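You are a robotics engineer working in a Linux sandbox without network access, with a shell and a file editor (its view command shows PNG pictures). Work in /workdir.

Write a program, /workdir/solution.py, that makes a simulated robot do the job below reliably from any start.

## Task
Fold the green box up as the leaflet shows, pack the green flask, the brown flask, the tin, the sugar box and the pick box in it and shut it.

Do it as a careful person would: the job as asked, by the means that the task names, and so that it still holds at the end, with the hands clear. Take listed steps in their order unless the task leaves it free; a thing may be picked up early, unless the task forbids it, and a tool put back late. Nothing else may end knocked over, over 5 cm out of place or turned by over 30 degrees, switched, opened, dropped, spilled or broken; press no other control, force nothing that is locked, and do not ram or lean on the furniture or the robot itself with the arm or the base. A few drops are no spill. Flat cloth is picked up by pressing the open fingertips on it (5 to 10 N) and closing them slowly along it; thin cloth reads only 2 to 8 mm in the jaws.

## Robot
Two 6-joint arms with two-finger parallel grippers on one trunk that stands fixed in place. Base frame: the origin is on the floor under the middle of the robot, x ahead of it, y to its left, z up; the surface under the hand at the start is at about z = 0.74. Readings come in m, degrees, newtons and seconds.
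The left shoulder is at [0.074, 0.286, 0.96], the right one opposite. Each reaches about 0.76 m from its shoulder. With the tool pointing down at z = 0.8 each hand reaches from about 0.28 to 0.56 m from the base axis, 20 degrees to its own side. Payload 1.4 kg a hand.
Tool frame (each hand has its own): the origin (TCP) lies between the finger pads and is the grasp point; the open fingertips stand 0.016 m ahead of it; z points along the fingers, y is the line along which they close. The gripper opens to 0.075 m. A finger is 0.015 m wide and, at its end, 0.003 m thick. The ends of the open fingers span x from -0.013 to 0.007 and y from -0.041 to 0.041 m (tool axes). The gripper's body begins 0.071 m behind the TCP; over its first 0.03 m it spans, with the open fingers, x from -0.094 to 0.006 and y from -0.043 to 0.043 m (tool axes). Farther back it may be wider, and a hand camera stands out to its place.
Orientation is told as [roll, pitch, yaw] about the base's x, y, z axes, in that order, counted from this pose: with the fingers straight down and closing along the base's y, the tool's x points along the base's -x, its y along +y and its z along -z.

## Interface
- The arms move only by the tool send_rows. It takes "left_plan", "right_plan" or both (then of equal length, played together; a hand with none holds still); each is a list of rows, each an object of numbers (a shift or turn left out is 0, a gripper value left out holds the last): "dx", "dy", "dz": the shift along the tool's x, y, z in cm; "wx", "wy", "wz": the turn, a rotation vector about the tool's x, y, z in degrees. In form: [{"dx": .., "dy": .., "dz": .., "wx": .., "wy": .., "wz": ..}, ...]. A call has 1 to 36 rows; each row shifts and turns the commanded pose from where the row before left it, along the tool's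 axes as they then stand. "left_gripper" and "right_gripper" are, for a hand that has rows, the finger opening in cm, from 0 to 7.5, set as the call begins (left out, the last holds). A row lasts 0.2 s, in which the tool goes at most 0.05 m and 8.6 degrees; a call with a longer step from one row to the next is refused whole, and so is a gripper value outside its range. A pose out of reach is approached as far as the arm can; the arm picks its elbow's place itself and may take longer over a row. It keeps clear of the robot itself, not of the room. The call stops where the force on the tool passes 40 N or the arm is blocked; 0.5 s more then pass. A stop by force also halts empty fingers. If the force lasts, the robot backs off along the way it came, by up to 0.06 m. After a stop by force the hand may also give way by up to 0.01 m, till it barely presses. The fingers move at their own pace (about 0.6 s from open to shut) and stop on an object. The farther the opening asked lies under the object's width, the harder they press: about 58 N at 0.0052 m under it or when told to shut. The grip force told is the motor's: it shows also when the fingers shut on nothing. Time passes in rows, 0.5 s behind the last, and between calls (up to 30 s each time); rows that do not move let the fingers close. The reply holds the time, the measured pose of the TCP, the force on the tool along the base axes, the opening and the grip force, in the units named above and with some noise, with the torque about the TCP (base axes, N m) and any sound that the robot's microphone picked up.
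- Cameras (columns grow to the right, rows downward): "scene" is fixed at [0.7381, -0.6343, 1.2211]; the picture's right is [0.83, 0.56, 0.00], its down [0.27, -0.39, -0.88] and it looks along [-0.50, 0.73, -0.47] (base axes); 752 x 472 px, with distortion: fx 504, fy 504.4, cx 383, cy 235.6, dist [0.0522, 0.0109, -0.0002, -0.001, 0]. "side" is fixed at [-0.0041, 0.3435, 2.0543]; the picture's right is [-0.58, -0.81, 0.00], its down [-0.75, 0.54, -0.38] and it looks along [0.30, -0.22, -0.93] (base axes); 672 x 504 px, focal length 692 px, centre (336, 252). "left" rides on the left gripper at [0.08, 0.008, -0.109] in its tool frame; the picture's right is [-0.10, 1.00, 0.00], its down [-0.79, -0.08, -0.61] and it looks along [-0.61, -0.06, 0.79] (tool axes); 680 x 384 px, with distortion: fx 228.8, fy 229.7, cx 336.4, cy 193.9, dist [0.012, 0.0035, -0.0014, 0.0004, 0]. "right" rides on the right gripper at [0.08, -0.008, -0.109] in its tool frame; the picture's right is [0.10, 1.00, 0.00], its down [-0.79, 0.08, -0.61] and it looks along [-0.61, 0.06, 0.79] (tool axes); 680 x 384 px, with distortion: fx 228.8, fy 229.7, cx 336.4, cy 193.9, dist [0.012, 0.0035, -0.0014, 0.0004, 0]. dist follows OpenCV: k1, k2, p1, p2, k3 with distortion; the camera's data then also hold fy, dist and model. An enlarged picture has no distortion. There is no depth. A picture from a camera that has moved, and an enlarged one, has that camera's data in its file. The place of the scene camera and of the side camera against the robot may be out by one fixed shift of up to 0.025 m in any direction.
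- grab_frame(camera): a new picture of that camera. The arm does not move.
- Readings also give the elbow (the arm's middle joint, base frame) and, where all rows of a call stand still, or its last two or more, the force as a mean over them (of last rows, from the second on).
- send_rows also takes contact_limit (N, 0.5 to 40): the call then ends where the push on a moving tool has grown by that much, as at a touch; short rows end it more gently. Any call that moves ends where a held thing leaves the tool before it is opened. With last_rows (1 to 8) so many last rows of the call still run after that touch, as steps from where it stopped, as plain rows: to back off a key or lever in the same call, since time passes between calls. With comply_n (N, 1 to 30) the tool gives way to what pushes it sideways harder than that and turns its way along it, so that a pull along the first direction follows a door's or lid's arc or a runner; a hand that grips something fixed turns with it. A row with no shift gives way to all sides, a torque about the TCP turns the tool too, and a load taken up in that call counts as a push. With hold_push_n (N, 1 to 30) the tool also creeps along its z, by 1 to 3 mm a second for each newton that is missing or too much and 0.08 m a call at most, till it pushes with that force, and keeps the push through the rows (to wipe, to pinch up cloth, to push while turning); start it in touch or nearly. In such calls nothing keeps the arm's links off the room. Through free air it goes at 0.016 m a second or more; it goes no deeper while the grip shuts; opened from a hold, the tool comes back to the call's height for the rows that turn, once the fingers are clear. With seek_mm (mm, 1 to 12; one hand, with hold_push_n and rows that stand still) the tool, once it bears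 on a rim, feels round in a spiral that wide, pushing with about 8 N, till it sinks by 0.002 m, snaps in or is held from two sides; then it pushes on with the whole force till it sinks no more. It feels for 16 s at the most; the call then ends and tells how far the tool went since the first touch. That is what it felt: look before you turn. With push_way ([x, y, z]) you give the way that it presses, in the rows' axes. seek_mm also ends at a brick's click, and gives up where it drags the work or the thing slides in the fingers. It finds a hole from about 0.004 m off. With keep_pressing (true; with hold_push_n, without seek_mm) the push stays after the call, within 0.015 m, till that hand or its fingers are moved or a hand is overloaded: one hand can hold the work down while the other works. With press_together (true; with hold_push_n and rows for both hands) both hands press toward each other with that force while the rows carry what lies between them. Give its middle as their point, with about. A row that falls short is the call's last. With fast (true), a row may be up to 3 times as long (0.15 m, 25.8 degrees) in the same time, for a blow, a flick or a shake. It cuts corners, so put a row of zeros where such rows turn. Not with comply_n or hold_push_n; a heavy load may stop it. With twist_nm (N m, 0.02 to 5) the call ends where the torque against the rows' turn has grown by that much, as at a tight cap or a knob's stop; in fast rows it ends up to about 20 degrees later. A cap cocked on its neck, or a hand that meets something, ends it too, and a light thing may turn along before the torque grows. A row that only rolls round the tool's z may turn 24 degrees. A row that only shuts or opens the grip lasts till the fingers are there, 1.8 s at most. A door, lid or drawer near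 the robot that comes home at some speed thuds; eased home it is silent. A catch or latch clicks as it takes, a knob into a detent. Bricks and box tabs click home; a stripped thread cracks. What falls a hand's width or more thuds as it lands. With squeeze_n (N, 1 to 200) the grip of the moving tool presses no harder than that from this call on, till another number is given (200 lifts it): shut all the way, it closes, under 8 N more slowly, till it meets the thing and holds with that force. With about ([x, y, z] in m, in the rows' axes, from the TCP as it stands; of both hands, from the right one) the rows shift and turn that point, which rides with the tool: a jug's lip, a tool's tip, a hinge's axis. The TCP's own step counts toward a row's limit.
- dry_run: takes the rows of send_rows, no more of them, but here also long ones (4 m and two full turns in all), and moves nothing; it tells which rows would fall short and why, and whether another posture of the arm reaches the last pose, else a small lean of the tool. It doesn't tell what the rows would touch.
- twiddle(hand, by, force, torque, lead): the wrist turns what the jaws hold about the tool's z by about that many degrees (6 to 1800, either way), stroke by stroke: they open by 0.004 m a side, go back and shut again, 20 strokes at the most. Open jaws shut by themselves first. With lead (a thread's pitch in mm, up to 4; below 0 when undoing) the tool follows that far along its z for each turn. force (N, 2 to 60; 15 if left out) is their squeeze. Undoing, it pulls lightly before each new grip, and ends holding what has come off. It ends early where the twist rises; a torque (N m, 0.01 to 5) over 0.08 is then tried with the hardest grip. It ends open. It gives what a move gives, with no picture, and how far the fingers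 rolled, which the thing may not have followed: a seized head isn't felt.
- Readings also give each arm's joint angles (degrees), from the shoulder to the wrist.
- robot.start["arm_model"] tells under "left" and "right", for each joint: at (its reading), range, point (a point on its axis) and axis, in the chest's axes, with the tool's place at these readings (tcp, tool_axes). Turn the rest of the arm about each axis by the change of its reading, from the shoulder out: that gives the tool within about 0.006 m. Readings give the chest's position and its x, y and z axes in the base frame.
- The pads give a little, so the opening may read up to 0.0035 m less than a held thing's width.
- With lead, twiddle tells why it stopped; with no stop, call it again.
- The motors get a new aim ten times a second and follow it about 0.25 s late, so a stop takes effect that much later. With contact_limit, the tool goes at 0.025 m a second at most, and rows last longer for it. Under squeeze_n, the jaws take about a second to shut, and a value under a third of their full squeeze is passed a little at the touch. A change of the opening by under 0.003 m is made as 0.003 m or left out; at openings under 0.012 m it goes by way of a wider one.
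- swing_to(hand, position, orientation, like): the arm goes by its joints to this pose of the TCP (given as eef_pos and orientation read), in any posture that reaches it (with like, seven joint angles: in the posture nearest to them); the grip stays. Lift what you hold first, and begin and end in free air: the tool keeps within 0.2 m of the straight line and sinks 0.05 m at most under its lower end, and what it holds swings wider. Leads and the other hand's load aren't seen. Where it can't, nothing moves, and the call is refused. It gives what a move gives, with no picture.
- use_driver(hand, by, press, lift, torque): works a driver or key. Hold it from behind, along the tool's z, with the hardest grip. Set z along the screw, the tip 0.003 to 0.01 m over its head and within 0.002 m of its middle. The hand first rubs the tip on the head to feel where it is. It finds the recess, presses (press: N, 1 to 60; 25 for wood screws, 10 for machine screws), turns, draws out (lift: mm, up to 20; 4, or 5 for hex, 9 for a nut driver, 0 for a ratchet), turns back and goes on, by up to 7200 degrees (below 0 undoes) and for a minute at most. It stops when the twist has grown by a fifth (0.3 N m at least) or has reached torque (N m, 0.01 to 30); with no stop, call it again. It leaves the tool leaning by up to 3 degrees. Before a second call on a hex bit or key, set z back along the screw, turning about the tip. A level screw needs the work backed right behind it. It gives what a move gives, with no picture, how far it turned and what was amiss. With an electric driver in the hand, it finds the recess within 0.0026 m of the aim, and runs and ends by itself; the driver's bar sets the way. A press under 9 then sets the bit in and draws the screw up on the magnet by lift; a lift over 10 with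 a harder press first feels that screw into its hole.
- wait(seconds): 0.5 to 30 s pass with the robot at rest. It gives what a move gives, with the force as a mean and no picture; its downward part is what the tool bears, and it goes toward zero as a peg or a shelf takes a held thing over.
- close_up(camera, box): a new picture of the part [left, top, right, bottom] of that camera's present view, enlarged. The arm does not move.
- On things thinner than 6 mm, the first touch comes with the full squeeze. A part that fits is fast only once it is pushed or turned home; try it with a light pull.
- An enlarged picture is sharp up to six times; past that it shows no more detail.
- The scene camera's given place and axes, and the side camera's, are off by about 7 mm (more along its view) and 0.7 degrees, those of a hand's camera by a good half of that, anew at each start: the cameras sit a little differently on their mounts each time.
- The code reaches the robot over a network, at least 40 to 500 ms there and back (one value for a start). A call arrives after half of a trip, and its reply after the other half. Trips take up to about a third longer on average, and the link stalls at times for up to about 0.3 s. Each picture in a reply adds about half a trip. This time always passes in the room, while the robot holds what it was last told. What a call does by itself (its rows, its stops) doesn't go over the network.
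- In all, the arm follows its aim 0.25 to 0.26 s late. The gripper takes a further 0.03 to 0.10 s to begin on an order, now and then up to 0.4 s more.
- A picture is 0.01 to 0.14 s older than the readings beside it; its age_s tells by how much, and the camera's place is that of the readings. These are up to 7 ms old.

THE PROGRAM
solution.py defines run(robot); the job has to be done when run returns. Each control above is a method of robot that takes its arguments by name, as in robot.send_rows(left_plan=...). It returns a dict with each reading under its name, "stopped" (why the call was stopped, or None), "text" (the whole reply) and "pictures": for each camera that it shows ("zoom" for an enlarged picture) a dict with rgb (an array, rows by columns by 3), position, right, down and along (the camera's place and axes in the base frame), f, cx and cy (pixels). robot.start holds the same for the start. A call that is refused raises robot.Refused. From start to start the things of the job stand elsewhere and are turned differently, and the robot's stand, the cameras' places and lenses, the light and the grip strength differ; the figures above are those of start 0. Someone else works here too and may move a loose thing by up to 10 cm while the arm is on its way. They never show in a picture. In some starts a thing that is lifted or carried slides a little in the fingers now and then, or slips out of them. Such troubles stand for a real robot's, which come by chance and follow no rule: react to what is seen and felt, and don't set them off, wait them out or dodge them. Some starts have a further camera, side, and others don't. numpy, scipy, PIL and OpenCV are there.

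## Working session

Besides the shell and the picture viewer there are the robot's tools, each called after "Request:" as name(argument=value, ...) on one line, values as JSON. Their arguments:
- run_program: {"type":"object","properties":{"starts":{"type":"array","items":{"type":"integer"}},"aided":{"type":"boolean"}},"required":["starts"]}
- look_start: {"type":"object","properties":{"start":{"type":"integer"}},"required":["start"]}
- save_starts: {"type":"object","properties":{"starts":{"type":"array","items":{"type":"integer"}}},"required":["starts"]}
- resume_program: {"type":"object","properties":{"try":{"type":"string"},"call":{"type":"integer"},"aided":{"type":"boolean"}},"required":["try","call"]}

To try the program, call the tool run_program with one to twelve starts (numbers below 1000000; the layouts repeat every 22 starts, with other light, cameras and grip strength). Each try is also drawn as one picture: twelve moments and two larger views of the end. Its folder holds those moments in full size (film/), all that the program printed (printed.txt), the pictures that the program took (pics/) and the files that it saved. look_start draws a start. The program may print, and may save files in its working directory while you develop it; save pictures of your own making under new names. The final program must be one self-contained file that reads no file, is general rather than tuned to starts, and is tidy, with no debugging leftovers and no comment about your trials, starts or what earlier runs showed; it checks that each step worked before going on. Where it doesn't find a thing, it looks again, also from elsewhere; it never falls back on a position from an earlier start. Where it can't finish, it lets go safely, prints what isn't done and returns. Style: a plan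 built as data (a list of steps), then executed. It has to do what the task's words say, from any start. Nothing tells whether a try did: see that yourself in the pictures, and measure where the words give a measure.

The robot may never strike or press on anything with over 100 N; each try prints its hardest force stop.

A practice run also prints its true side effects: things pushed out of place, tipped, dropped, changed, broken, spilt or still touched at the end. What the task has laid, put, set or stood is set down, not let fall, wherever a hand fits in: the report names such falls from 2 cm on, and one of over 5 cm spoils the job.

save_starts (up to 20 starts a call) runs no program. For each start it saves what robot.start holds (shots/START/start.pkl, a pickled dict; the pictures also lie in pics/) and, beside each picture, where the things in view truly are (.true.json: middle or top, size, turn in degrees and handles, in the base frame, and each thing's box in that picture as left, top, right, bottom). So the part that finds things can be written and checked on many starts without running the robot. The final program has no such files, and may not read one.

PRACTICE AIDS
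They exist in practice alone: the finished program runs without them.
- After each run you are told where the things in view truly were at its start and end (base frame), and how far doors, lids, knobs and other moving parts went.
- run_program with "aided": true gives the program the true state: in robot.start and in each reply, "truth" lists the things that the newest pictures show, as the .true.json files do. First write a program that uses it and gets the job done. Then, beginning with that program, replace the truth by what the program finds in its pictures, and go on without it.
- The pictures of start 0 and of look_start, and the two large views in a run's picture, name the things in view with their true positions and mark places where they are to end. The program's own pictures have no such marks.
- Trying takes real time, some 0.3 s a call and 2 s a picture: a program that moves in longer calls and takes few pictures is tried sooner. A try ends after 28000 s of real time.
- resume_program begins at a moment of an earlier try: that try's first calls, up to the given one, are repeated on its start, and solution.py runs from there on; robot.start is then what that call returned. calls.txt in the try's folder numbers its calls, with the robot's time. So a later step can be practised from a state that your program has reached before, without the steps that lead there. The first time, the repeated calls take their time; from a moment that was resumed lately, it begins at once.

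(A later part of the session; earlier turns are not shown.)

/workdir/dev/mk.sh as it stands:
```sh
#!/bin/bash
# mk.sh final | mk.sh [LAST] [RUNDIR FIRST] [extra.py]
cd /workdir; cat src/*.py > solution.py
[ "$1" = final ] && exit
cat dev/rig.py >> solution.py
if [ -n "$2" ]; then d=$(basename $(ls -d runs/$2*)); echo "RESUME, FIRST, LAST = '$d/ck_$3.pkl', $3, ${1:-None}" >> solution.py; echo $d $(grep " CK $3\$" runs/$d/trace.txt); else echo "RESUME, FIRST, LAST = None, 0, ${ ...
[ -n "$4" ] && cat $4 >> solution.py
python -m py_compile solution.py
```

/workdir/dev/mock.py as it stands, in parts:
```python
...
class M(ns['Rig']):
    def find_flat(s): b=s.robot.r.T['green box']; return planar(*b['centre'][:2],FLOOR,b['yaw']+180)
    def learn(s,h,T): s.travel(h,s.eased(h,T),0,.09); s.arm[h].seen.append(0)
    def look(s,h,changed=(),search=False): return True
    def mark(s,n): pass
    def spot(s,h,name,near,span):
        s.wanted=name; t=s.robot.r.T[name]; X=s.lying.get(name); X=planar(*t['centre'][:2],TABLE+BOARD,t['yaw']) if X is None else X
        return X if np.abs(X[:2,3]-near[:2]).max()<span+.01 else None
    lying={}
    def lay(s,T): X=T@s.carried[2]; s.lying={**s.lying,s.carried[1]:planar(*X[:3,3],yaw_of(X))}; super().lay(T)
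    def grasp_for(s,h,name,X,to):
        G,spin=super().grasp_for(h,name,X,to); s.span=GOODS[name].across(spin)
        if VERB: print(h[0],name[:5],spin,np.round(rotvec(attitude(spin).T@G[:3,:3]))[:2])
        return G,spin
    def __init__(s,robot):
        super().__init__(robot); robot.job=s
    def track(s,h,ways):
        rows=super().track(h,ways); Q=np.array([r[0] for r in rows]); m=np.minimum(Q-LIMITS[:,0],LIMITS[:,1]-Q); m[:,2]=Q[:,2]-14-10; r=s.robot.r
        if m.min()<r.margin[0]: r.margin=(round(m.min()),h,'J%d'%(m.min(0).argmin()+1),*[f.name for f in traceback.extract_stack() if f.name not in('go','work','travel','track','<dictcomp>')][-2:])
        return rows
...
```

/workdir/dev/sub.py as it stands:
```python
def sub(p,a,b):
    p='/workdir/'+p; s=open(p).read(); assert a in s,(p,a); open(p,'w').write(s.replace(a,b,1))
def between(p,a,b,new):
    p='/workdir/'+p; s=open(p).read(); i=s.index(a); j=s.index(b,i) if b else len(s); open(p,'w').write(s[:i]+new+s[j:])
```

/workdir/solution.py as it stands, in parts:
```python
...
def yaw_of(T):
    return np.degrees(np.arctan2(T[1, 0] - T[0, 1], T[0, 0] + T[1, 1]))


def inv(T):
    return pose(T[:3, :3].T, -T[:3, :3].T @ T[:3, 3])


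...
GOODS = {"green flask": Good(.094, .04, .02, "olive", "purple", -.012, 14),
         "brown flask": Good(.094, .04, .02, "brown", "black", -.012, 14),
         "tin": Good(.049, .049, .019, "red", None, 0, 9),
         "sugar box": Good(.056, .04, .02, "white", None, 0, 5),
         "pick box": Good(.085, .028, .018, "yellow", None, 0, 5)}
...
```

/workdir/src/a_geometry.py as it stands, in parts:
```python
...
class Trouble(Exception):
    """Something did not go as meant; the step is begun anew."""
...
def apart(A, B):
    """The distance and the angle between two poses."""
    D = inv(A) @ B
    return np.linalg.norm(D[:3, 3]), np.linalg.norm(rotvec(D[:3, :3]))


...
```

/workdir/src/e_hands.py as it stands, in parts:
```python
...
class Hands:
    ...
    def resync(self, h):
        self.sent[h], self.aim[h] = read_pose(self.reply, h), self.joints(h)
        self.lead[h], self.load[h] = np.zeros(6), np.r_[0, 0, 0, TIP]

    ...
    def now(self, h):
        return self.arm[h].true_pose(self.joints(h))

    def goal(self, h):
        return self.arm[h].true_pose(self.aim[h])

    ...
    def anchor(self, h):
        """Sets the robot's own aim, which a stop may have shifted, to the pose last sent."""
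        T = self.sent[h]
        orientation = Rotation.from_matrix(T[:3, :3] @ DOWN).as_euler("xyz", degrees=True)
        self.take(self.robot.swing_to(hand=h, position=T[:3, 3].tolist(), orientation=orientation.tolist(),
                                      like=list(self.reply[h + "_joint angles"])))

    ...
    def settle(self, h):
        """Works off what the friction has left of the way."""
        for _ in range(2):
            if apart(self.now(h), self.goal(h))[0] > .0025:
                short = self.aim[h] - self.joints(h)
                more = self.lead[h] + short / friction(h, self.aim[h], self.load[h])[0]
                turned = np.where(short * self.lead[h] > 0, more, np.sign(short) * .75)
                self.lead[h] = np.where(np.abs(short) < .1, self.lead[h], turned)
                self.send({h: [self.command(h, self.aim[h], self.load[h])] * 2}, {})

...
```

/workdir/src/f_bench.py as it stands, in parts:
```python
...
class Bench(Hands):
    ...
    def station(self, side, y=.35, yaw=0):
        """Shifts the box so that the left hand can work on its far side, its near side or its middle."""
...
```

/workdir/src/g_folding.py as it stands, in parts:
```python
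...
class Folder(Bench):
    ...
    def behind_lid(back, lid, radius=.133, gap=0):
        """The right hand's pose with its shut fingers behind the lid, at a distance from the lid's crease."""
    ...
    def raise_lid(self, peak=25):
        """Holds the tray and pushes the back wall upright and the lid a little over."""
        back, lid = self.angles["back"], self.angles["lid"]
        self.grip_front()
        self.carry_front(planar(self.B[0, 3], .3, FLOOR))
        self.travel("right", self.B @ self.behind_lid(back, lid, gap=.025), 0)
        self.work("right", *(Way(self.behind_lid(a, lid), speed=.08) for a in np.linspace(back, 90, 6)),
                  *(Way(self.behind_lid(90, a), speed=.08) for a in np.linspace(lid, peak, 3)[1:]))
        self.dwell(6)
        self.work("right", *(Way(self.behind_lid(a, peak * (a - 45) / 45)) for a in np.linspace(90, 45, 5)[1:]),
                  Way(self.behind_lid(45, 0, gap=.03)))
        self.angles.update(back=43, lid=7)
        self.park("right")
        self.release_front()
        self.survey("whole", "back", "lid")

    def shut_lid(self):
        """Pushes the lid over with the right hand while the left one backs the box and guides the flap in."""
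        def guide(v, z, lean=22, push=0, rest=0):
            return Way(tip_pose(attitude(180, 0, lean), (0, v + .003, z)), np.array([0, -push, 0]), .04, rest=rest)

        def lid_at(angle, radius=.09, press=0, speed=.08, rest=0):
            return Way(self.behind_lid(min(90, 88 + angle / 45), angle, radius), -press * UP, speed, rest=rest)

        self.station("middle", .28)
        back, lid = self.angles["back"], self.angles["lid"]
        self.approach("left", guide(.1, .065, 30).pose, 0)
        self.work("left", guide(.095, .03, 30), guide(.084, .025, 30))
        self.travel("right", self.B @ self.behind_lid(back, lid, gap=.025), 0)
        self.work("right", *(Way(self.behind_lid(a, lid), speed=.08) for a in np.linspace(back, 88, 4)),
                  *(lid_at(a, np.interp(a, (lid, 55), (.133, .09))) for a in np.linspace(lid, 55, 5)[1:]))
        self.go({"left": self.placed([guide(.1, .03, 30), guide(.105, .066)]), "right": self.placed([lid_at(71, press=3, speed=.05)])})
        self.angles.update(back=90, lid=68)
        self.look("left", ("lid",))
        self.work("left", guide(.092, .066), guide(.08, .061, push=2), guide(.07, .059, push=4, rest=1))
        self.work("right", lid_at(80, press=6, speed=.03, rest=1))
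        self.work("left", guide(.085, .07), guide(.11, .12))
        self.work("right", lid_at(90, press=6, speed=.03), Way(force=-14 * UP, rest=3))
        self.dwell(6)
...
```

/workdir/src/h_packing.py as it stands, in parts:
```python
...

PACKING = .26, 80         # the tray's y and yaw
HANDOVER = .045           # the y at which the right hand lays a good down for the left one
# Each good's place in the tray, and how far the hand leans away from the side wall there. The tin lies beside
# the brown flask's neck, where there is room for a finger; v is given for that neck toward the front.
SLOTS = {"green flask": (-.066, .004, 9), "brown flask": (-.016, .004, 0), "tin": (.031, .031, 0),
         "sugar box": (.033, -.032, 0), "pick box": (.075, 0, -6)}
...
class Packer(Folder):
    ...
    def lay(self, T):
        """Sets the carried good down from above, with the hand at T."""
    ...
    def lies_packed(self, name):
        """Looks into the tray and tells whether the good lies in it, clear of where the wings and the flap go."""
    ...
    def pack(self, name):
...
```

```bash
cd /workdir && cat runs/066_start0/trace.txt | cut -c1-175
```

```text
457 run STEP 20 pack the sugar box
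458 spot SPOT scene sugar box 0.98 err 4 9 z0 yaw 179 [ 0.521 -0.295]
459 take_up R -516 -236 52 e 1 2 -1 F -0 -0 0 w64/0 box -2 -0 -1   
460 spot SPOT right sugar box 0.92 err 4 1 z0 yaw 179 [ 0.513 -0.295]
461 take_up R -518 -229 38 e 0 1 -1 F -0 0 1 w64/0 box -2 -0 -1   
462 take_up R -519 -230 13 e -0 1 -1 F -0 0 1 w64/0 box -2 -0 -1   
463 take_up R -519 -229 11 e -0 1 -3 F -0 0 1 w40/5 box -2 -0 -1   
464 carry R -205 -15 80 e 10 -0 11 F -0 -0 -3 w40/5 box -2 -0 -1   
465 lay R -213 -10 33 e 1 5 -0 F -0 -1 1 w40/5 box -2 -0 -1   
466 settle R -214 -14 32 e 0 1 -2 F -0 0 2 w40/5 box -2 -0 -1   
467 lay R -215 -14 5 e -0 1 -1 F -0 -0 -1 w40/5 box -2 -0 -1   
468 lay R -207 -19 82 e 7 -4 7 F -0 0 -3 w47/0 box -2 -0 -1   
469 park R -559 -49 208 e -0 2 -1 F -0 -0 0 w47/0 box -2 -0 -1   
470 take_up L 35 -36 49 e 249 -21 3 F -28 -3 -26 w64/0 box -2 -0 -1   
471 spot SPOT left sugar box 0.36 err 135 47 z0 yaw -180 CRUTCH [0.353 0.042]
472 take_up L 32 -32 35 e 251 -24 4 F -28 -3 -23 w64/0 box -2 -0 -1   
473 settle L -30 20 7 e 188 28 -24 F - w64/0 box -18 4 -1   stopped in row 4 (left hand): the force on the tool passed its limit at 47 N (the readings are from after the stop)
474 back_off L -30 13 56 e 0 -7 -1 F -0 0 -2 w75/0 box -18 4 -1   
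475 park L 193 118 198 e 1 -7 -0 F 1 0 -3 w75/0 box -18 4 -1   
476 anchor L 190 125 190 e -2 0 -9 F 1 -1 4 w75/0 box -18 4 -1   
477 back_off R -559 -51 206 e -0 -0 0 F -0 -0 -0 w67/0 box -18 4 -1   
478 anchor R -559 -51 206 e -0 -0 0 F -0 -0 -0 w67/0 box -18 4 -1   
479 survey L 194 121 214 e 2 -3 -4 F -0 0 2 w75/0 box -18 4 -1   
480 survey L -0 32 212 e -0 2 2 F 0 -0 -1 w0/44 box -18 4 -1   
481 survey LOOK n189 s0.96 c0.84 k1 B 379 243 79 box -1 -0 -1  
482 spot SPOT scene sugar box 0.96 err -1 -3 z0 yaw -0 [0.353 0.045]
483 take_up L -199 -10 45 e -1 3 -1 F -0 -0 0 w64/0 box -1 -0 -1   
484 spot SPOT left sugar box 0.77 err -9 -3 z0 yaw -1 [0.362 0.045]
485 take_up L -197 -24 31 e -1 -2 0 F -0 0 -1 w64/0 box -1 -0 -1   
486 take_up L -195 -20 5 e 1 1 -1 F -0 -0 0 w64/0 box -1 -0 -1   
487 take_up L -195 -21 4 e 1 1 -2 F 0 0 2 w40/4 box -1 -0 -1   
488 carry L 33 29 92 e 0 0 -2 F 0 0 1 w40/4 box -1 -0 -1   
489 pack LOOK n98 s0.71 c0.94 k1 B 381 243 79 box -3 2 -1  
490 carry L 32 29 92 e -1 0 -2 F 0 0 1 w40/4 box -3 2 -1   
491 lay L 32 31 36 e -1 2 -0 F 0 -0 0 w40/4 box -3 2 -1   
492 lay L 32 29 8 e -1 0 -1 F 0 0 -1 w40/4 box -3 2 -1   
493 lay L 34 22 82 e 1 -7 4 F 0 0 -2 w47/0 box -3 2 -1   
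494 survey L 33 24 220 e 0 -5 1 F 0 0 -0 w47/0 box -3 2 -1   
495 survey L -0 26 209 e -0 -4 -1 F -0 0 0 w0/45 box -3 2 -1   
496 survey LOOK n191 s0.96 c0.81 k1 B 380 242 79 box -1 1 -1  
497 spot SPOT left sugar box 1.00 err 6 2 z0 yaw 180 [0.357 0.28 ]
497 mark CK 21
497 run STEP 21 pack the pick box
498 approach L 1 82 72 e 1 4 1 F -0 -1 -2 w35/0 box -1 1 -1   
499 approach LOOK n113 s0.97 c0.98 k1 B 377 245 79 box -3 -2 -0  
500 approach L 0 78 71 e 0 -0 0 F -0 -0 -0 w35/0 box -3 -2 -0   
501 grip_front L 0 80 27 e 0 1 1 F -0 -0 -1 w35/0 box -3 -2 -0   
502 grip_front L 1 77 27 e 1 -1 1 F -0 0 0 w9/26 box -3 -2 -0   
503 carry_front L 14 73 27 e -1 0 1 F 0 -0 -2 w9/26 box 11 -5 1   
504 release_front L 1 75 87 e 1 -3 1 F -0 0 -1 w35/0 box -6 0 -1 inner=90  
505 survey L 1 75 219 e 1 -3 0 F -0 0 -0 w35/0 box -6 0 -1   
506 survey L -70 -29 210 e -0 1 0 F 0 -0 1 w0/44 box -6 0 -1   
507 survey LOOK n251 s0.73 c0.90 k5 B 387 258 79 box -5 3 0  
508 spot SPOT scene pick box 0.98 err 5 6 z0 yaw 179 [ 0.449 -0.256]
509 park L 191 129 199 e -0 3 1 F 0 -0 0 w0/43 box -5 3 0   
510 take_up R -494 -156 54 e -2 3 1 F 0 -0 -0 w52/0 box -5 3 0   
511 spot SPOT right pick box 0.85 err -2 1 z0 yaw 179 [ 0.443 -0.249]
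512 take_up R -489 -150 39 e -2 1 1 F 0 0 0 w52/0 box -5 3 0   
513 take_up R -488 -151 14 e -2 1 0 F 0 0 0 w52/0 box -5 3 0   
514 take_up R -488 -152 13 e -1 0 -0 F 0 0 1 w28/7 box -5 3 0   
515 carry R -212 -11 70 e 3 3 1 F -0 -0 0 w28/7 box -5 3 0   
516 lay R -215 -9 32 e -1 5 -1 F -0 -1 2 w28/8 box -5 3 0   
517 settle R -214 -11 32 e 0 2 -2 F -0 -0 2 w28/7 box -5 3 0   
518 settle R -211 -15 35 e 3 -1 1 F -0 0 -1 w28/7 box -5 3 0   
519 lay R -215 -13 6 e -0 1 0 F 0 -0 -1 w28/7 box -5 3 0   
520 lay R -210 -17 82 e 4 -4 6 F -0 0 -2 w35/0 box -5 3 0   
521 park R -559 -47 209 e -0 3 0 F -0 -0 0 w35/0 box -5 3 0   
522 take_up L -215 -11 45 e -1 2 -1 F 0 0 2 w52/0 box -5 3 0   
523 spot SPOT left pick box 0.34 err -6 -5 z0 yaw -3 [0.36  0.047]
524 take_up L -213 -12 31 e -1 2 1 F 0 -0 1 w52/0 box -5 3 0   
525 take_up L -212 -12 6 e 0 2 0 F 0 -0 1 w52/0 box -5 3 0   
526 take_up L -211 -14 5 e 1 0 -1 F 0 0 1 w28/4 box -5 3 0   
527 carry L 74 -4 94 e -0 -1 1 F 0 -0 -1 w28/5 box -5 3 0   
528 pack LOOK n62 s0.95 c0.87 k1 B 388 256 79 box -3 3 0  
529 carry L 74 -5 94 e -0 -2 0 F 0 -0 -1 w28/5 box -3 3 0   
530 lay L 74 -1 39 e -0 2 1 F 0 -0 -0 w28/5 box -3 3 0   
531 lay L 74 -2 10 e -1 1 -0 F -0 0 -0 w28/5 box -3 3 0   
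532 lay L 75 -8 83 e 0 -5 3 F 0 1 -1 w35/0 box -3 3 0   
533 survey L 74 -8 222 e -0 -5 3 F 0 0 -2 w35/0 box -3 3 0   
534 survey L -0 30 211 e -0 -0 1 F -0 0 -1 w0/44 box -3 3 0   
535 survey LOOK n186 s0.93 c0.79 k1 B 384 254 79 box -0 1 0  
536 spot SPOT left pick box 0.64 err 5 0 z0 yaw 177 [0.405 0.326]
536 mark CK 22
536 run STEP 22 shut the lid
537 approach L 0 82 72 e 0 4 1 F -0 -1 -2 w35/0 box -0 1 0   
538 approach LOOK n114 s0.97 c0.98 k1 B 382 258 79 box -3 -3 0  
539 approach L 1 79 70 e 1 1 -1 F -0 -0 1 w35/0 box -3 -3 0   
540 grip_front L 2 81 27 e 2 3 1 F -0 -0 -2 w35/0 box -3 -3 0   
541 grip_front L 2 78 27 e 2 -1 1 F -0 0 -0 w9/38 box -4 -1 0   
542 carry_front L 99 16 27 e -1 0 1 F 0 -0 -3 w9/38 box 18 1 -78   
543 release_front L 3 79 88 e 3 1 2 F -0 -0 -1 w35/0 box -2 -4 1   
544 survey L 3 79 220 e 3 1 1 F -1 -0 -0 w35/0 box -2 -4 1   
545 survey L -70 -30 211 e 0 0 1 F -0 -0 -1 w0/45 box -2 -4 1   
546 survey LOOK n288 s0.92 c0.90 k1 B 384 277 1 box -1 -1 0  
547 approach L -1 104 65 e -1 1 0 F 0 -1 -1 w0/44 box -1 -1 0   
548 approach LOOK n93 s0.81 c0.98 k1 B 382 274 2 box 1 2 -0  
549 approach L -0 104 63 e -0 1 -2 F 0 -0 -1 w0/44 box 1 2 -0   
550 shut_lid L 1 88 27 e 1 1 2 F 0 -0 0 w0/45 box 1 2 -0   
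551 shut_lid R -32 -233 121 e -2 0 -1 F 0 -1 1 w0/40 box 1 2 -0   
552 shut_lid R -23 -3 130 e 7 9 21 F -0 -1 -1 w0/40 box 1 2 -0 lid=45 NBE=90 back=90  
553 shut_lid L -3 107 64 e -3 -1 -2 F 0 0 1 w0/44 box 1 2 -0 lid=69  
554 shut_lid LOOK n87 s0.64 c0.93 k2 lid:74~1.9/69 B 387 276 1 box -4 -0 0  
555 shut_lid L 0 66 58 e 0 -7 -1 F -0 -2 2 w0/45 box -3 -0 -1 flap=108  
556 shut_lid R -30 2 73 e 0 -4 -1 F -0 0 -6 w0/39 box -2 1 -1 lid=80 flap=114  
557 shut_lid L 2 114 120 e 2 1 0 F -0 0 0 w0/45 box -2 1 -1 flap=95  
558 shut_lid R -28 7 66 e 2 -1 8 F 2 4 -17 w0/39 box 1 7 -2   
559 shut_lid R -28 8 66 e 2 -1 8 F 1 4 -16 w0/39 box 1 7 -2 flap=97  
560 shut_lid R -26 10 126 e 4 1 8 F -0 1 -1 w0/39 box 2 9 -2 lid=60 back=82 flap=72  
561 park R -66 -575 209 e 1 -0 0 F -0 -0 -0 w0/39 box 3 9 -2 lid=46  
562 shut_lid R -68 -576 209 e -1 -0 1 F 0 0 -0 w0/40 box 3 9 -2   
563 survey L -68 -31 212 e 2 -1 2 F 0 -0 -1 w0/45 box 3 9 -2 NBE=86 back=49  
564 survey LOOK n233 s0.71 c0.79 k10 back:16~5.1/49 lid:80~4.8/46 B 390 286 -0 box 0 -1 -0  
565 back_off L -71 -42 212 e 1 -0 2 F 0 -0 -1 w20/0 box 0 -1 -0   
566 park L -91 185 201 e 0 1 2 F 0 -0 -1 w20/0 box 0 -1 -0   
567 anchor L -91 185 200 e 1 2 2 F 0 -0 -1 w20/0 box 0 -1 -0   
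568 back_off R -57 -587 209 e -1 -1 1 F 0 0 -0 w20/0 box 0 -1 -0   
569 anchor R -57 -587 209 e -1 -1 1 F 0 0 -0 w20/0 box 0 -1 -0   
570 survey L -70 -32 210 e -0 -2 0 F 0 0 0 w0/45 box 0 -1 -0   
571 survey LOOK n294 s0.92 c0.84 k2 back:52~1.5/49 lid:43~1.6/46 B 390 284 -0 box 0 1 -0  
572 approach L -2 104 65 e -2 1 -0 F 0 -0 0 w0/44 box 0 1 -0 FBE=86  
573 approach LOOK n89 s0.79 c0.98 k1 B 389 284 -0 box 1 1 -0  
574 approach L -0 104 64 e -0 1 -1 F 0 -0 0 w0/45 box 1 1 -0   
575 shut_lid L 1 88 27 e 1 1 2 F 0 -0 -0 w0/45 box 1 1 -0   
576 shut_lid R -33 -132 175 e -3 0 -2 F -0 -1 1 w0/44 box 1 1 -0   
577 shut_lid R -23 15 172 e 7 27 62 F 2 3 -7 w0/44 box 3 4 -0 t10 NW=87 lid=56 NBE=96  
578 shut_lid L -1 112 66 e -1 4 -0 F 0 -1 1 w0/45 box 13 35 -2 NBE=104 back=75 top=90  
579 shut_lid BADLOOK n31 s0.29 c0.44 k2 lid:41~3.1/56 B 389 284 -0 box 13 35 -2  
580 shut_lid L 0 69 58 e 0 -4 -1 F -0 -3 1 w0/45 box 13 35 -2 flap=93  
581 shut_lid R -15 25 137 e 15 19 64 F 2 5 -12 w0/45 box 15 36 -2   
582 shut_lid L 1 114 119 e 1 1 -1 F -0 -0 1 w0/45 box 16 36 -2 back=80 flap=62  
583 shut_lid R -18 16 71 e 12 8 14 F - w0/44 box 13 16 -3 NW=90 lid=83 NBE=90 back=88 flap=39  stopped in row 8 (right hand): the arm was blocked; the commanded pose is now th
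584 back_off L 1 124 168 e 3 1 -0 F -1 -0 1 w20/0 box 13 16 -3   
585 park L -89 187 200 e 1 1 1 F -0 -0 -1 w20/0 box 13 16 -3   
586 anchor L -89 186 199 e 1 0 0 F -0 -0 -0 w20/0 box 13 16 -3   
587 back_off R -19 15 122 e -2 -1 0 F 1 2 -0 w20/0 box 13 16 -3   
588 park R -54 -584 219 e 1 0 11 F -0 0 -8 w20/0 box 13 16 -3   
589 anchor R -62 -587 212 e -7 -3 4 F 1 1 -2 w20/0 box 13 16 -3   
```

View /workdir/runs/066_start0/film.png

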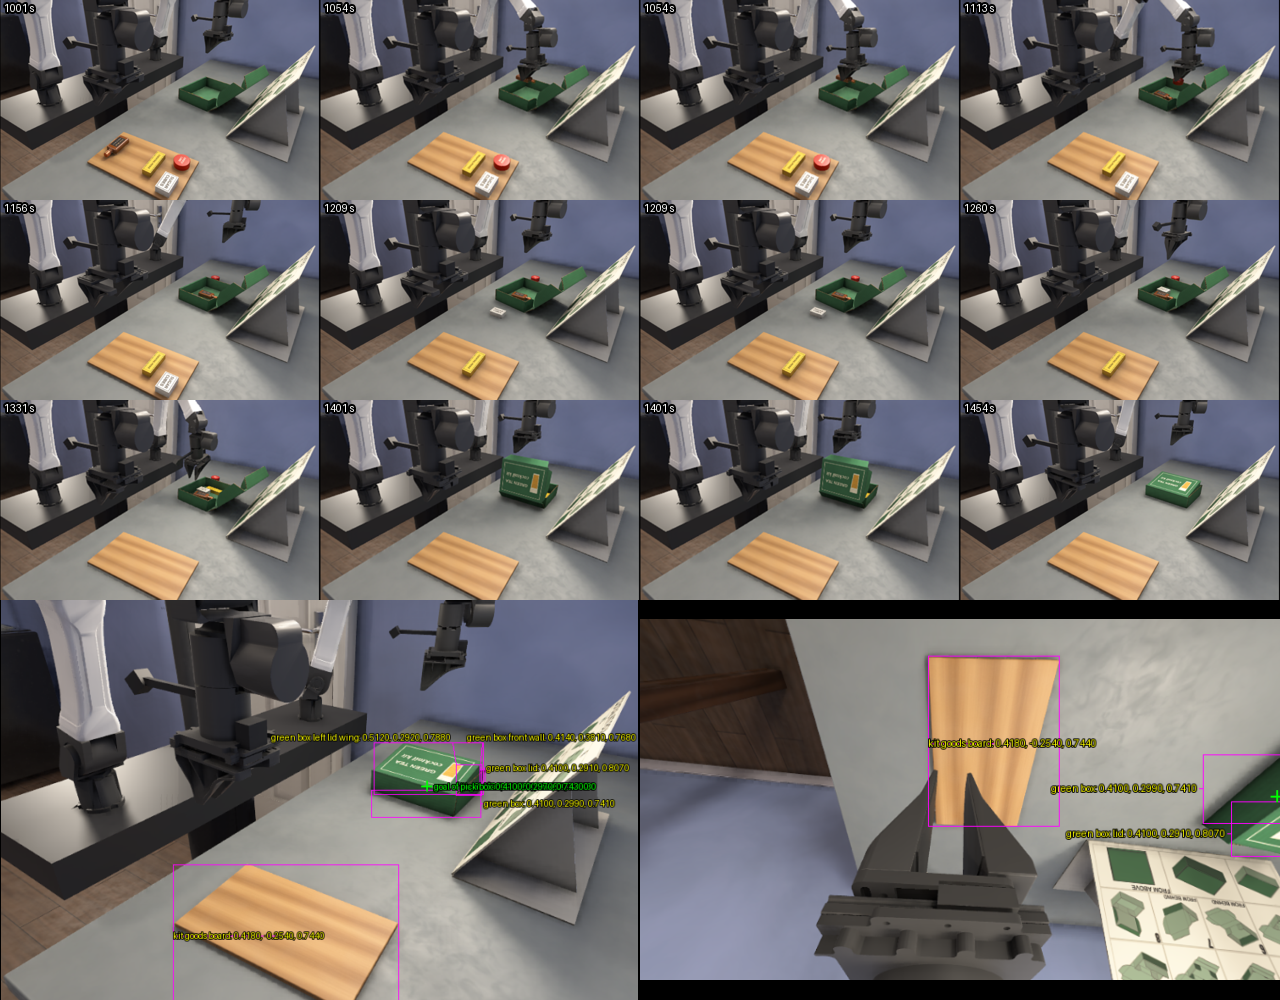

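```bash
cd /workdir && python - <<'E'
exec(open('/workdir/dev/sub.py').read())
sub('src/e_hands.py','''        """Works off what the friction has left of the way."""
''','''        """Works off what the friction has left of the way."""
        if apart(self.now(h), self.goal(h))[0] > .03:
            self.resync(h)
            self.anchor(h)
            raise Trouble(f"the {h} hand is held up")
''')
between('src/h_packing.py','SLOTS = {','ROOM =','''SLOTS = {"green flask": (.066, .004, -9), "brown flask": (.016, .004, 0), "tin": (-.031, .031, 0),
         "sugar box": (-.033, -.032, 0), "pick box": (-.075, 0, 9)}
''')
s=open('src/g_folding.py').read()
i=s.index("    def shut_lid"); shut=s[i:]; open('src/g_folding.py','w').write(s[:i].rstrip()+"\n\n\n")
shut=shut.replace('''        self.station("middle", .28)
        back, lid = self.angles["back"], self.angles["lid"]
''','''        if self.angles["lid"] < 60:
            self.check_goods()
        back, lid = self.angles["back"], self.angles["lid"]
        radius = .133 if lid < 25 else .05
''').replace("self.behind_lid(back, lid, gap=.025)","self.behind_lid(back, lid, radius, .025)").replace("self.behind_lid(a, lid), speed=.08) for a in np.linspace(back, 88, 4)),","self.behind_lid(a, lid, radius), speed=.08) for a in np.linspace(back, 88, 4)),").replace("*(lid_at(a, np.interp(a, (lid, 55), (.133, .09))) for a in np.linspace(lid, 55, 5)[1:]))","*map(lid_at, np.linspace(lid, max(lid, 55), 5)[1:], np.linspace(radius, .09, 5)[1:]))")
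s=open('src/h_packing.py').read()
s=s.rstrip()+'''

    def check_goods(self):
        """Turns the tray back for shutting and sees that all goods lie well in it."""
        self.station("middle", *SHUTTING)
        for name in GOODS:
            if not self.lies_packed(name):
                self.pack(name)
                raise Trouble(f"the {name} had to be packed anew")

'''+shut
s=s.replace("PACKING = .26, 80         # the tray's y and yaw\n","PACKING = .26, 80         # the tray's y and yaw\nSHUTTING = .28, 0\n")
open('src/h_packing.py','w').write(s)
s=open('src/f_bench.py').read(); open('src/f_bench.py','w').write(s.rstrip()+"\n\n\n")
E
head -3 src/h_packing.py src/i_plan.py | cut -c1-80; dev/mk.sh && python dev/mock.py 5 10
```

```text
==> src/h_packing.py <==


# ---------------------------------------------------------------- packing

==> src/i_plan.py <==
# ---------------------------------------------------------------- the plan

# A step names its action, the view in which it is checked and the least angles 
5 Trying to shut the lid: the green flask had to be packed anew | GAVE UP at 22 | calls 425 | rows | 4186 | (np.float64(0.247), 'left', ['lift_edge', 'pinch']) | (1, 'right', 'J4', 'station', 'park') | cpu 20
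10 Trying to shut the lid: the green flask had to be packed anew | GAVE UP at 22 | calls 420 | rows | 4099 | (np.float64(0.238), 'left', ['lift_edge', 'pinch']) | (3, 'left', 'J6', 'pinch', 'approach') | cpu 22
```

```bash
cd /workdir && python - <<'E'
exec(open('/workdir/dev/sub.py').read())
sub('dev/mock.py',"        return X if np.abs(X[:2,3]-near[:2])","        X=s.B@s.intray[name] if name in s.intray else X\n        return X if np.abs(X[:2,3]-near[:2])")
sub('dev/mock.py',"    lying={}\n","    lying={}; intray={}\n")
sub('dev/mock.py',"yaw_of(X))}; super().lay(T)","yaw_of(X))}; s.intray={**s.intray,**({s.carried[1]:inv(s.B)@s.lying[s.carried[1]]} if X[1,3]>.12 else {})}; super().lay(T)")
s=open('src/h_packing.py').read(); open('src/h_packing.py','w').write(s.strip('\n')+"\n\n\n")
E
dev/mk.sh && (python dev/mock.py 5 > /tmp/a.txt & python dev/mock.py 10; wait; cat /tmp/a.txt); tail -2 solution.py
```

```text
10 calls 405 | rows | 3963 | (np.float64(0.238), 'left', ['lift_edge', 'pinch']) | (3, 'left', 'J6', 'pinch', 'approach') | cpu 22
5 calls 410 | rows | 4050 | (np.float64(0.247), 'left', ['lift_edge', 'pinch']) | (1, 'right', 'J4', 'station', 'park') | cpu 22
    print(*notes, "calls", g.robot.n, "sim %.0f real %.0f" % (g.reply["time_s"], time.time() - t0)); pickle.dump(g.shots, open("shots.pkl", "wb"))
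RESUME, FIRST, LAST = None, 0, None
```

Request:
run_program(starts=[4,5,7,10], aided=true)

```text
start 4: the program ran to its end; ended at 619 s after 258 calls; force stops 0; side effects: none; picture: runs/067_start4/film.png
truly, at the start (base frame, m): green box middle [0.366, 0.305, 0.741], turned 168.0 degrees; green flask middle [0.525, -0.222, 0.758], turned 115.0 degrees; green box inside top [0.365, 0.303, 0.743], turned 168.0 degrees; brown flask middle [0.594, -0.19, 0.758], turned 115.0 degrees; tin middle [0.42, -0.319, 0.757], turned 115.0 degrees; sugar box middle [0.383, -0.238, 0.758], turned 115.0 degrees; pick box middle [0.462, -0.25, 0.757], turned 115.0 degrees; green box lid flap middle [0.299, 0.002, 0.741], turned to 0.0 degrees (shut 90.0, open 0.0); green box lid middle [0.32, 0.099, 0.741], turned to 0.0 degrees (shut 90.0, open 0.0); green box right lid wing middle [0.2, 0.122, 0.741], turned to 0.0 degrees (shut 90.0, open 0.0); green box back wall middle [0.342, 0.199, 0.741], turned to -0.0 degrees (shut 90.0, open 0.0); green box left lid wing middle [0.439, 0.069, 0.741], turned to 0.0 degrees (shut 90.0, open 0.0); green box right back ear middle [0.213, 0.229, 0.741], turned to 0.0 degrees (shut 90.0, open 0.0); green box left back ear middle [0.472, 0.171, 0.741], turned to 0.0 degrees (shut 90.0, open 0.0); green box right side middle [0.236, 0.334, 0.741], turned to 0.0 degrees (shut 90.0, open 0.0); green box left side middle [0.496, 0.276, 0.741], turned to 0.0 degrees (shut 90.0, open 0.0)
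truly, at the end (base frame, m): green box middle [0.384, 0.341, 0.742], turned 172.0 degrees; green flask middle [0.525, -0.222, 0.758], turned 115.0 degrees; green box inside top [0.383, 0.339, 0.743], turned 172.0 degrees; brown flask middle [0.594, -0.19, 0.758], turned 115.0 degrees; tin middle [0.42, -0.319, 0.757], turned 115.0 degrees; sugar box middle [0.383, -0.238, 0.758], turned 115.0 degrees; pick box middle [0.462, -0.25, 0.757], turned 115.0 degrees; green box right front ear middle [0.318, 0.429, 0.769], turned to 89.5 degrees (shut 90.0, open 0.0); green box wall top middle [0.395, 0.419, 0.795], turned to 77.0 degrees (shut 90.0, open 0.0); green box front wall middle [0.395, 0.422, 0.768], turned to 88.9 degrees (shut 90.0, open 0.0); green box inner wall middle [0.394, 0.411, 0.771], turned to 92.5 degrees (shut 90.0, open 0.0); green box right side middle [0.278, 0.356, 0.768], turned to 88.9 degrees (shut 90.0, open 0.0); green box left front ear middle [0.472, 0.407, 0.769], turned to 89.5 degrees (shut 90.0, open 0.0); green box right back ear middle [0.295, 0.272, 0.769], turned to 85.1 degrees (shut 90.0, open 0.0); kit goods board middle [0.497, -0.234, 0.744], turned 115.0 degrees; green box left side middle [0.489, 0.325, 0.768], turned to 88.9 degrees (shut 90.0, open 0.0)
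truly, parts that move: green box lid flap turns from 90 (shut) to 0 (open) degrees: 0 at the start, 0 to 0.1 on the way, 0.1 at the end; green box lid turns from 90 (shut) to 0 (open) degrees: 0 at the start, 0 to 0.9 on the way, 0 at the end; green box right lid wing turns from 90 (shut) to 0 (open) degrees: 0 at the start, 0 to 0.1 on the way, 0.1 at the end; green box back wall turns from 90 (shut) to 0 (open) degrees: -0 at the start, -1 to -0 on the way, -0 at the end; green box left lid wing turns from 90 (shut) to 0 (open) degrees: 0 at the start, 0 to 0.1 on the way, 0.1 at the end; green box right back ear turns from 90 (shut) to 0 (open) degrees: 0 at the start, -19.4 to 146 on the way, 85.1 at the end; green box left back ear turns from 90 (shut) to 0 (open) degrees: 0 at the start, -17.8 to 146.8 on the way, 83.5 at the end; green box right side turns from 90 (shut) to 0 (open) degrees: 0 at the start, 0 to 144.3 on the way, 88.9 at the end
Trying to lift the edge of the inner wall: right hand out of reach, approached as far as the arm can: row 5 (row 5: the arm would meet the robot's body; short by 0.007 m and 1.0 degrees)
Trying to roll the front wall in and lock it: the tabs have not clicked home
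Trying to roll the front wall in and lock it: the tabs have not clicked home
GAVE UP at 9
far=84 near=85 top=10 FFE=84 NFE=86 NBE=85 FBE=84 top=70 front=89 calls 258 sim 619 real 830

start 5: the program ran to its end; ended at 594 s after 245 calls; force stops 0; side effects: none; picture: runs/067_start5/film.png
truly, at the start (base frame, m): green box middle [0.377, 0.145, 0.741], turned 174.0 degrees; green flask middle [0.343, -0.379, 0.758], turned -93.0 degrees; green box inside top [0.377, 0.143, 0.743], turned 174.0 degrees; brown flask middle [0.267, -0.375, 0.758], turned -93.0 degrees; tin middle [0.481, -0.341, 0.757], turned -93.0 degrees; sugar box middle [0.477, -0.431, 0.758], turned -93.0 degrees; pick box middle [0.412, -0.383, 0.757], turned -93.0 degrees; green box right lid wing middle [0.231, -0.055, 0.741], turned to 0.0 degrees (shut 90.0, open 0.0); green box right back ear middle [0.233, 0.053, 0.741], turned to 0.0 degrees (shut 90.0, open 0.0); green box lid middle [0.353, -0.065, 0.741], turned to 0.0 degrees (shut 90.0, open 0.0); green box back wall middle [0.365, 0.037, 0.741], turned to -0.0 degrees (shut 90.0, open 0.0); green box right side middle [0.245, 0.159, 0.741], turned to 0.0 degrees (shut 90.0, open 0.0); green box lid flap middle [0.342, -0.163, 0.741], turned to 0.0 degrees (shut 90.0, open 0.0); green box left lid wing middle [0.474, -0.082, 0.741], turned to 0.0 degrees (shut 90.0, open 0.0); kit goods board middle [0.374, -0.381, 0.744], turned -93.0 degrees; green box left back ear middle [0.497, 0.023, 0.741], turned to 0.0 degrees (shut 90.0, open 0.0)
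truly, at the end (base frame, m): green box middle [0.384, 0.347, 0.742], turned 179.0 degrees; green flask middle [0.343, -0.379, 0.758], turned -93.0 degrees; green box inside top [0.384, 0.346, 0.743], turned 179.0 degrees; brown flask middle [0.267, -0.375, 0.758], turned -93.0 degrees; tin middle [0.481, -0.341, 0.757], turned -93.0 degrees; sugar box middle [0.477, -0.431, 0.758], turned -93.0 degrees; pick box middle [0.412, -0.383, 0.757], turned -93.0 degrees; green box inner wall middle [0.385, 0.438, 0.799], turned to 76.0 degrees (shut 90.0, open 0.0); green box wall top middle [0.386, 0.462, 0.787], turned to 30.8 degrees (shut 90.0, open 0.0); green box right front ear middle [0.307, 0.429, 0.769], turned to 85.3 degrees (shut 90.0, open 0.0); green box front wall middle [0.386, 0.445, 0.763], turned to 52.0 degrees (shut 90.0, open 0.0); green box right side middle [0.276, 0.349, 0.768], turned to 87.4 degrees (shut 90.0, open 0.0); kit goods board middle [0.374, -0.381, 0.744], turned -93.0 degrees; green box left front ear middle [0.466, 0.425, 0.771], turned to 87.1 degrees (shut 90.0, open 0.0); green box right back ear middle [0.304, 0.268, 0.769], turned to 84.9 degrees (shut 90.0, open 0.0); green box left side middle [0.493, 0.345, 0.768], turned to 83.6 degrees (shut 90.0, open 0.0)
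truly, parts that move: green box right lid wing turns from 90 (shut) to 0 (open) degrees: 0 at the start, 0 to 0.1 on the way, 0.1 at the end; green box right back ear turns from 90 (shut) to 0 (open) degrees: 0 at the start, -27.7 to 145.9 on the way, 84.9 at the end; green box lid turns from 90 (shut) to 0 (open) degrees: 0 at the start, 0 to 0.3 on the way, 0 at the end; green box back wall turns from 90 (shut) to 0 (open) degrees: -0 at the start, -0.4 to 0.1 on the way, -0 at the end; green box right side turns from 90 (shut) to 0 (open) degrees: 0 at the start, 0 to 146.8 on the way, 87.4 at the end; green box lid flap turns from 90 (shut) to 0 (open) degrees: 0 at the start, 0 to 0.1 on the way, 0.1 at the end; green box left lid wing turns from 90 (shut) to 0 (open) degrees: 0 at the start, 0 to 0.1 on the way, 0.1 at the end; green box left back ear turns from 90 (shut) to 0 (open) degrees: 0 at the start, -13.3 to 146.7 on the way, 83.1 at the end
Trying to roll the front wall in and lock it: the tabs have not clicked home
Trying to roll the front wall in and lock it: the tabs have not clicked home
GAVE UP at 9
far=83 near=87 top=4 FFE=84 NFE=84 NBE=85 FBE=83 top=7 front=52 calls 245 sim 594 real 821

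start 7: the program ran to its end; ended at 831 s after 295 calls; force stops 0; side effects: none; picture: runs/067_start7/film.png
truly, at the start (base frame, m): green box middle [0.499, 0.258, 0.741], turned -170.0 degrees; green flask middle [0.511, -0.27, 0.758], turned -115.0 degrees; green box inside top [0.499, 0.256, 0.743], turned -170.0 degrees; brown flask middle [0.442, -0.238, 0.758], turned -115.0 degrees; tin middle [0.653, -0.288, 0.757], turned -115.0 degrees; sugar box middle [0.614, -0.37, 0.758], turned -115.0 degrees; pick box middle [0.573, -0.3, 0.757], turned -115.0 degrees; green box right back ear middle [0.386, 0.129, 0.741], turned to 0.0 degrees (shut 90.0, open 0.0); green box right lid wing middle [0.414, 0.026, 0.741], turned to 0.0 degrees (shut 90.0, open 0.0); green box right side middle [0.367, 0.235, 0.741], turned to 0.0 degrees (shut 90.0, open 0.0); green box lid middle [0.535, 0.05, 0.741], turned to 0.0 degrees (shut 90.0, open 0.0); green box back wall middle [0.517, 0.151, 0.741], turned to -0.0 degrees (shut 90.0, open 0.0); green box right front ear middle [0.349, 0.341, 0.741], turned to -0.0 degrees (shut 90.0, open 0.0); green box lid flap middle [0.551, -0.047, 0.741], turned to 0.0 degrees (shut 90.0, open 0.0); green box front wall middle [0.48, 0.365, 0.741], turned to -0.0 degrees (shut 90.0, open 0.0); kit goods board middle [0.539, -0.284, 0.744], turned -115.0 degrees
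truly, at the end (base frame, m): green box middle [0.419, 0.358, 0.742], turned -177.0 degrees; green flask middle [0.511, -0.27, 0.758], turned -115.0 degrees; green box inside top [0.419, 0.356, 0.743], turned -177.0 degrees; brown flask middle [0.442, -0.238, 0.758], turned -115.0 degrees; tin middle [0.653, -0.288, 0.757], turned -115.0 degrees; sugar box middle [0.614, -0.37, 0.758], turned -115.0 degrees; pick box middle [0.573, -0.3, 0.757], turned -115.0 degrees; green box right front ear middle [0.337, 0.432, 0.769], turned to 89.6 degrees (shut 90.0, open 0.0); green box wall top middle [0.414, 0.436, 0.796], turned to 70.0 degrees (shut 90.0, open 0.0); green box right side middle [0.312, 0.352, 0.768], turned to 88.3 degrees (shut 90.0, open 0.0); green box inner wall middle [0.415, 0.432, 0.771], turned to 107.6 degrees (shut 90.0, open 0.0); green box front wall middle [0.414, 0.439, 0.768], turned to 89.7 degrees (shut 90.0, open 0.0); green box left front ear middle [0.492, 0.44, 0.769], turned to 89.6 degrees (shut 90.0, open 0.0); green box right back ear middle [0.345, 0.273, 0.769], turned to 85.1 degrees (shut 90.0, open 0.0); kit goods board middle [0.539, -0.284, 0.744], turned -115.0 degrees; green box left side middle [0.526, 0.363, 0.768], turned to 88.4 degrees (shut 90.0, open 0.0)
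truly, parts that move: green box right back ear turns from 90 (shut) to 0 (open) degrees: 0 at the start, -18.3 to 144.9 on the way, 85.1 at the end; green box right lid wing turns from 90 (shut) to 0 (open) degrees: 0 at the start, 0 to 0.1 on the way, 0.1 at the end; green box right side turns from 90 (shut) to 0 (open) degrees: 0 at the start, 0 to 144 on the way, 88.3 at the end; green box lid turns from 90 (shut) to 0 (open) degrees: 0 at the start, 0 to 1 on the way, 0 at the end; green box back wall turns from 90 (shut) to 0 (open) degrees: -0 at the start, -0.6 to 0.1 on the way, -0 at the end; green box right front ear turns from 90 (shut) to 0 (open) degrees: -0 at the start, -18.1 to 147.2 on the way, 89.6 at the end; green box lid flap turns from 90 (shut) to 0 (open) degrees: 0 at the start, 0 to 0.1 on the way, 0.1 at the end; green box front wall turns from 90 (shut) to 0 (open) degrees: -0 at the start, -0.1 to 90 on the way, 89.7 at the end
Trying to roll the front wall in and lock it: the tabs have not clicked home
Trying to roll the front wall in and lock it: the tabs have not clicked home
GAVE UP at 9
far=87 near=85 top=6 FFE=84 NFE=86 NBE=85 FBE=84 top=69 front=90 calls 295 sim 830 real 1050

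start 10: the program ran to its end; ended at 602 s after 255 calls; force stops 0; side effects: none; picture: runs/067_start10/film.png
truly, at the start (base frame, m): green box middle [0.34, 0.255, 0.741], turned 177.0 degrees; green flask middle [0.439, -0.24, 0.758], turned 103.0 degrees; green box inside top [0.34, 0.253, 0.743], turned 177.0 degrees; brown flask middle [0.513, -0.224, 0.758], turned 103.0 degrees; tin middle [0.316, -0.313, 0.757], turned 103.0 degrees; sugar box middle [0.296, -0.225, 0.758], turned 103.0 degrees; pick box middle [0.372, -0.255, 0.757], turned 103.0 degrees; green box lid middle [0.33, 0.044, 0.741], turned to 0.0 degrees (shut 90.0, open 0.0); green box right lid wing middle [0.207, 0.046, 0.741], turned to 0.0 degrees (shut 90.0, open 0.0); green box lid flap middle [0.325, -0.055, 0.741], turned to 0.0 degrees (shut 90.0, open 0.0); green box back wall middle [0.335, 0.146, 0.741], turned to -0.0 degrees (shut 90.0, open 0.0); green box right back ear middle [0.202, 0.153, 0.741], turned to 0.0 degrees (shut 90.0, open 0.0); green box left lid wing middle [0.452, 0.035, 0.741], turned to 0.0 degrees (shut 90.0, open 0.0); green box left back ear middle [0.468, 0.141, 0.741], turned to 0.0 degrees (shut 90.0, open 0.0); green box right side middle [0.207, 0.261, 0.741], turned to 0.0 degrees (shut 90.0, open 0.0); kit goods board middle [0.409, -0.246, 0.744], turned 103.0 degrees
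truly, at the end (base frame, m): green box middle [0.378, 0.355, 0.742], turned 178.0 degrees; green flask middle [0.439, -0.24, 0.758], turned 103.0 degrees; green box inside top [0.378, 0.353, 0.743], turned 178.0 degrees; brown flask middle [0.513, -0.224, 0.758], turned 103.0 degrees; tin middle [0.316, -0.313, 0.757], turned 103.0 degrees; sugar box middle [0.296, -0.225, 0.758], turned 103.0 degrees; pick box middle [0.372, -0.255, 0.757], turned 103.0 degrees; green box inner wall middle [0.381, 0.446, 0.8], turned to 74.8 degrees (shut 90.0, open 0.0); green box wall top middle [0.382, 0.469, 0.787], turned to 29.5 degrees (shut 90.0, open 0.0); green box right front ear middle [0.302, 0.438, 0.77], turned to 84.9 degrees (shut 90.0, open 0.0); green box front wall middle [0.382, 0.453, 0.763], turned to 52.0 degrees (shut 90.0, open 0.0); green box right side middle [0.27, 0.358, 0.768], turned to 85.7 degrees (shut 90.0, open 0.0); kit goods board middle [0.409, -0.246, 0.744], turned 103.0 degrees; green box left front ear middle [0.461, 0.432, 0.771], turned to 85.9 degrees (shut 90.0, open 0.0); green box right back ear middle [0.296, 0.277, 0.77], turned to 85.6 degrees (shut 90.0, open 0.0); green box left side middle [0.487, 0.351, 0.768], turned to 84.6 degrees (shut 90.0, open 0.0)
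truly, parts that move: green box lid turns from 90 (shut) to 0 (open) degrees: 0 at the start, 0 to 0.4 on the way, 0.1 at the end; green box right lid wing turns from 90 (shut) to 0 (open) degrees: 0 at the start, 0 to 0.1 on the way, 0.1 at the end; green box lid flap turns from 90 (shut) to 0 (open) degrees: 0 at the start, 0 to 0.1 on the way, 0.1 at the end; green box back wall turns from 90 (shut) to 0 (open) degrees: -0 at the start, -0.5 to 0.3 on the way, -0.1 at the end; green box right back ear turns from 90 (shut) to 0 (open) degrees: 0 at the start, -19.5 to 147.2 on the way, 85.6 at the end; green box left lid wing turns from 90 (shut) to 0 (open) degrees: 0 at the start, 0 to 0.1 on the way, 0.1 at the end; green box left back ear turns from 90 (shut) to 0 (open) degrees: 0 at the start, -17.8 to 148.2 on the way, 85 at the end; green box right side turns from 90 (shut) to 0 (open) degrees: 0 at the start, 0 to 144.2 on the way, 85.7 at the end
Trying to roll the front wall in and lock it: the tabs have not clicked home
Trying to roll the front wall in and lock it: the tabs have not clicked home
GAVE UP at 9
far=84 near=85 top=4 FFE=84 NFE=85 NBE=86 FBE=85 top=9 front=52 calls 255 sim 602 real 828
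```

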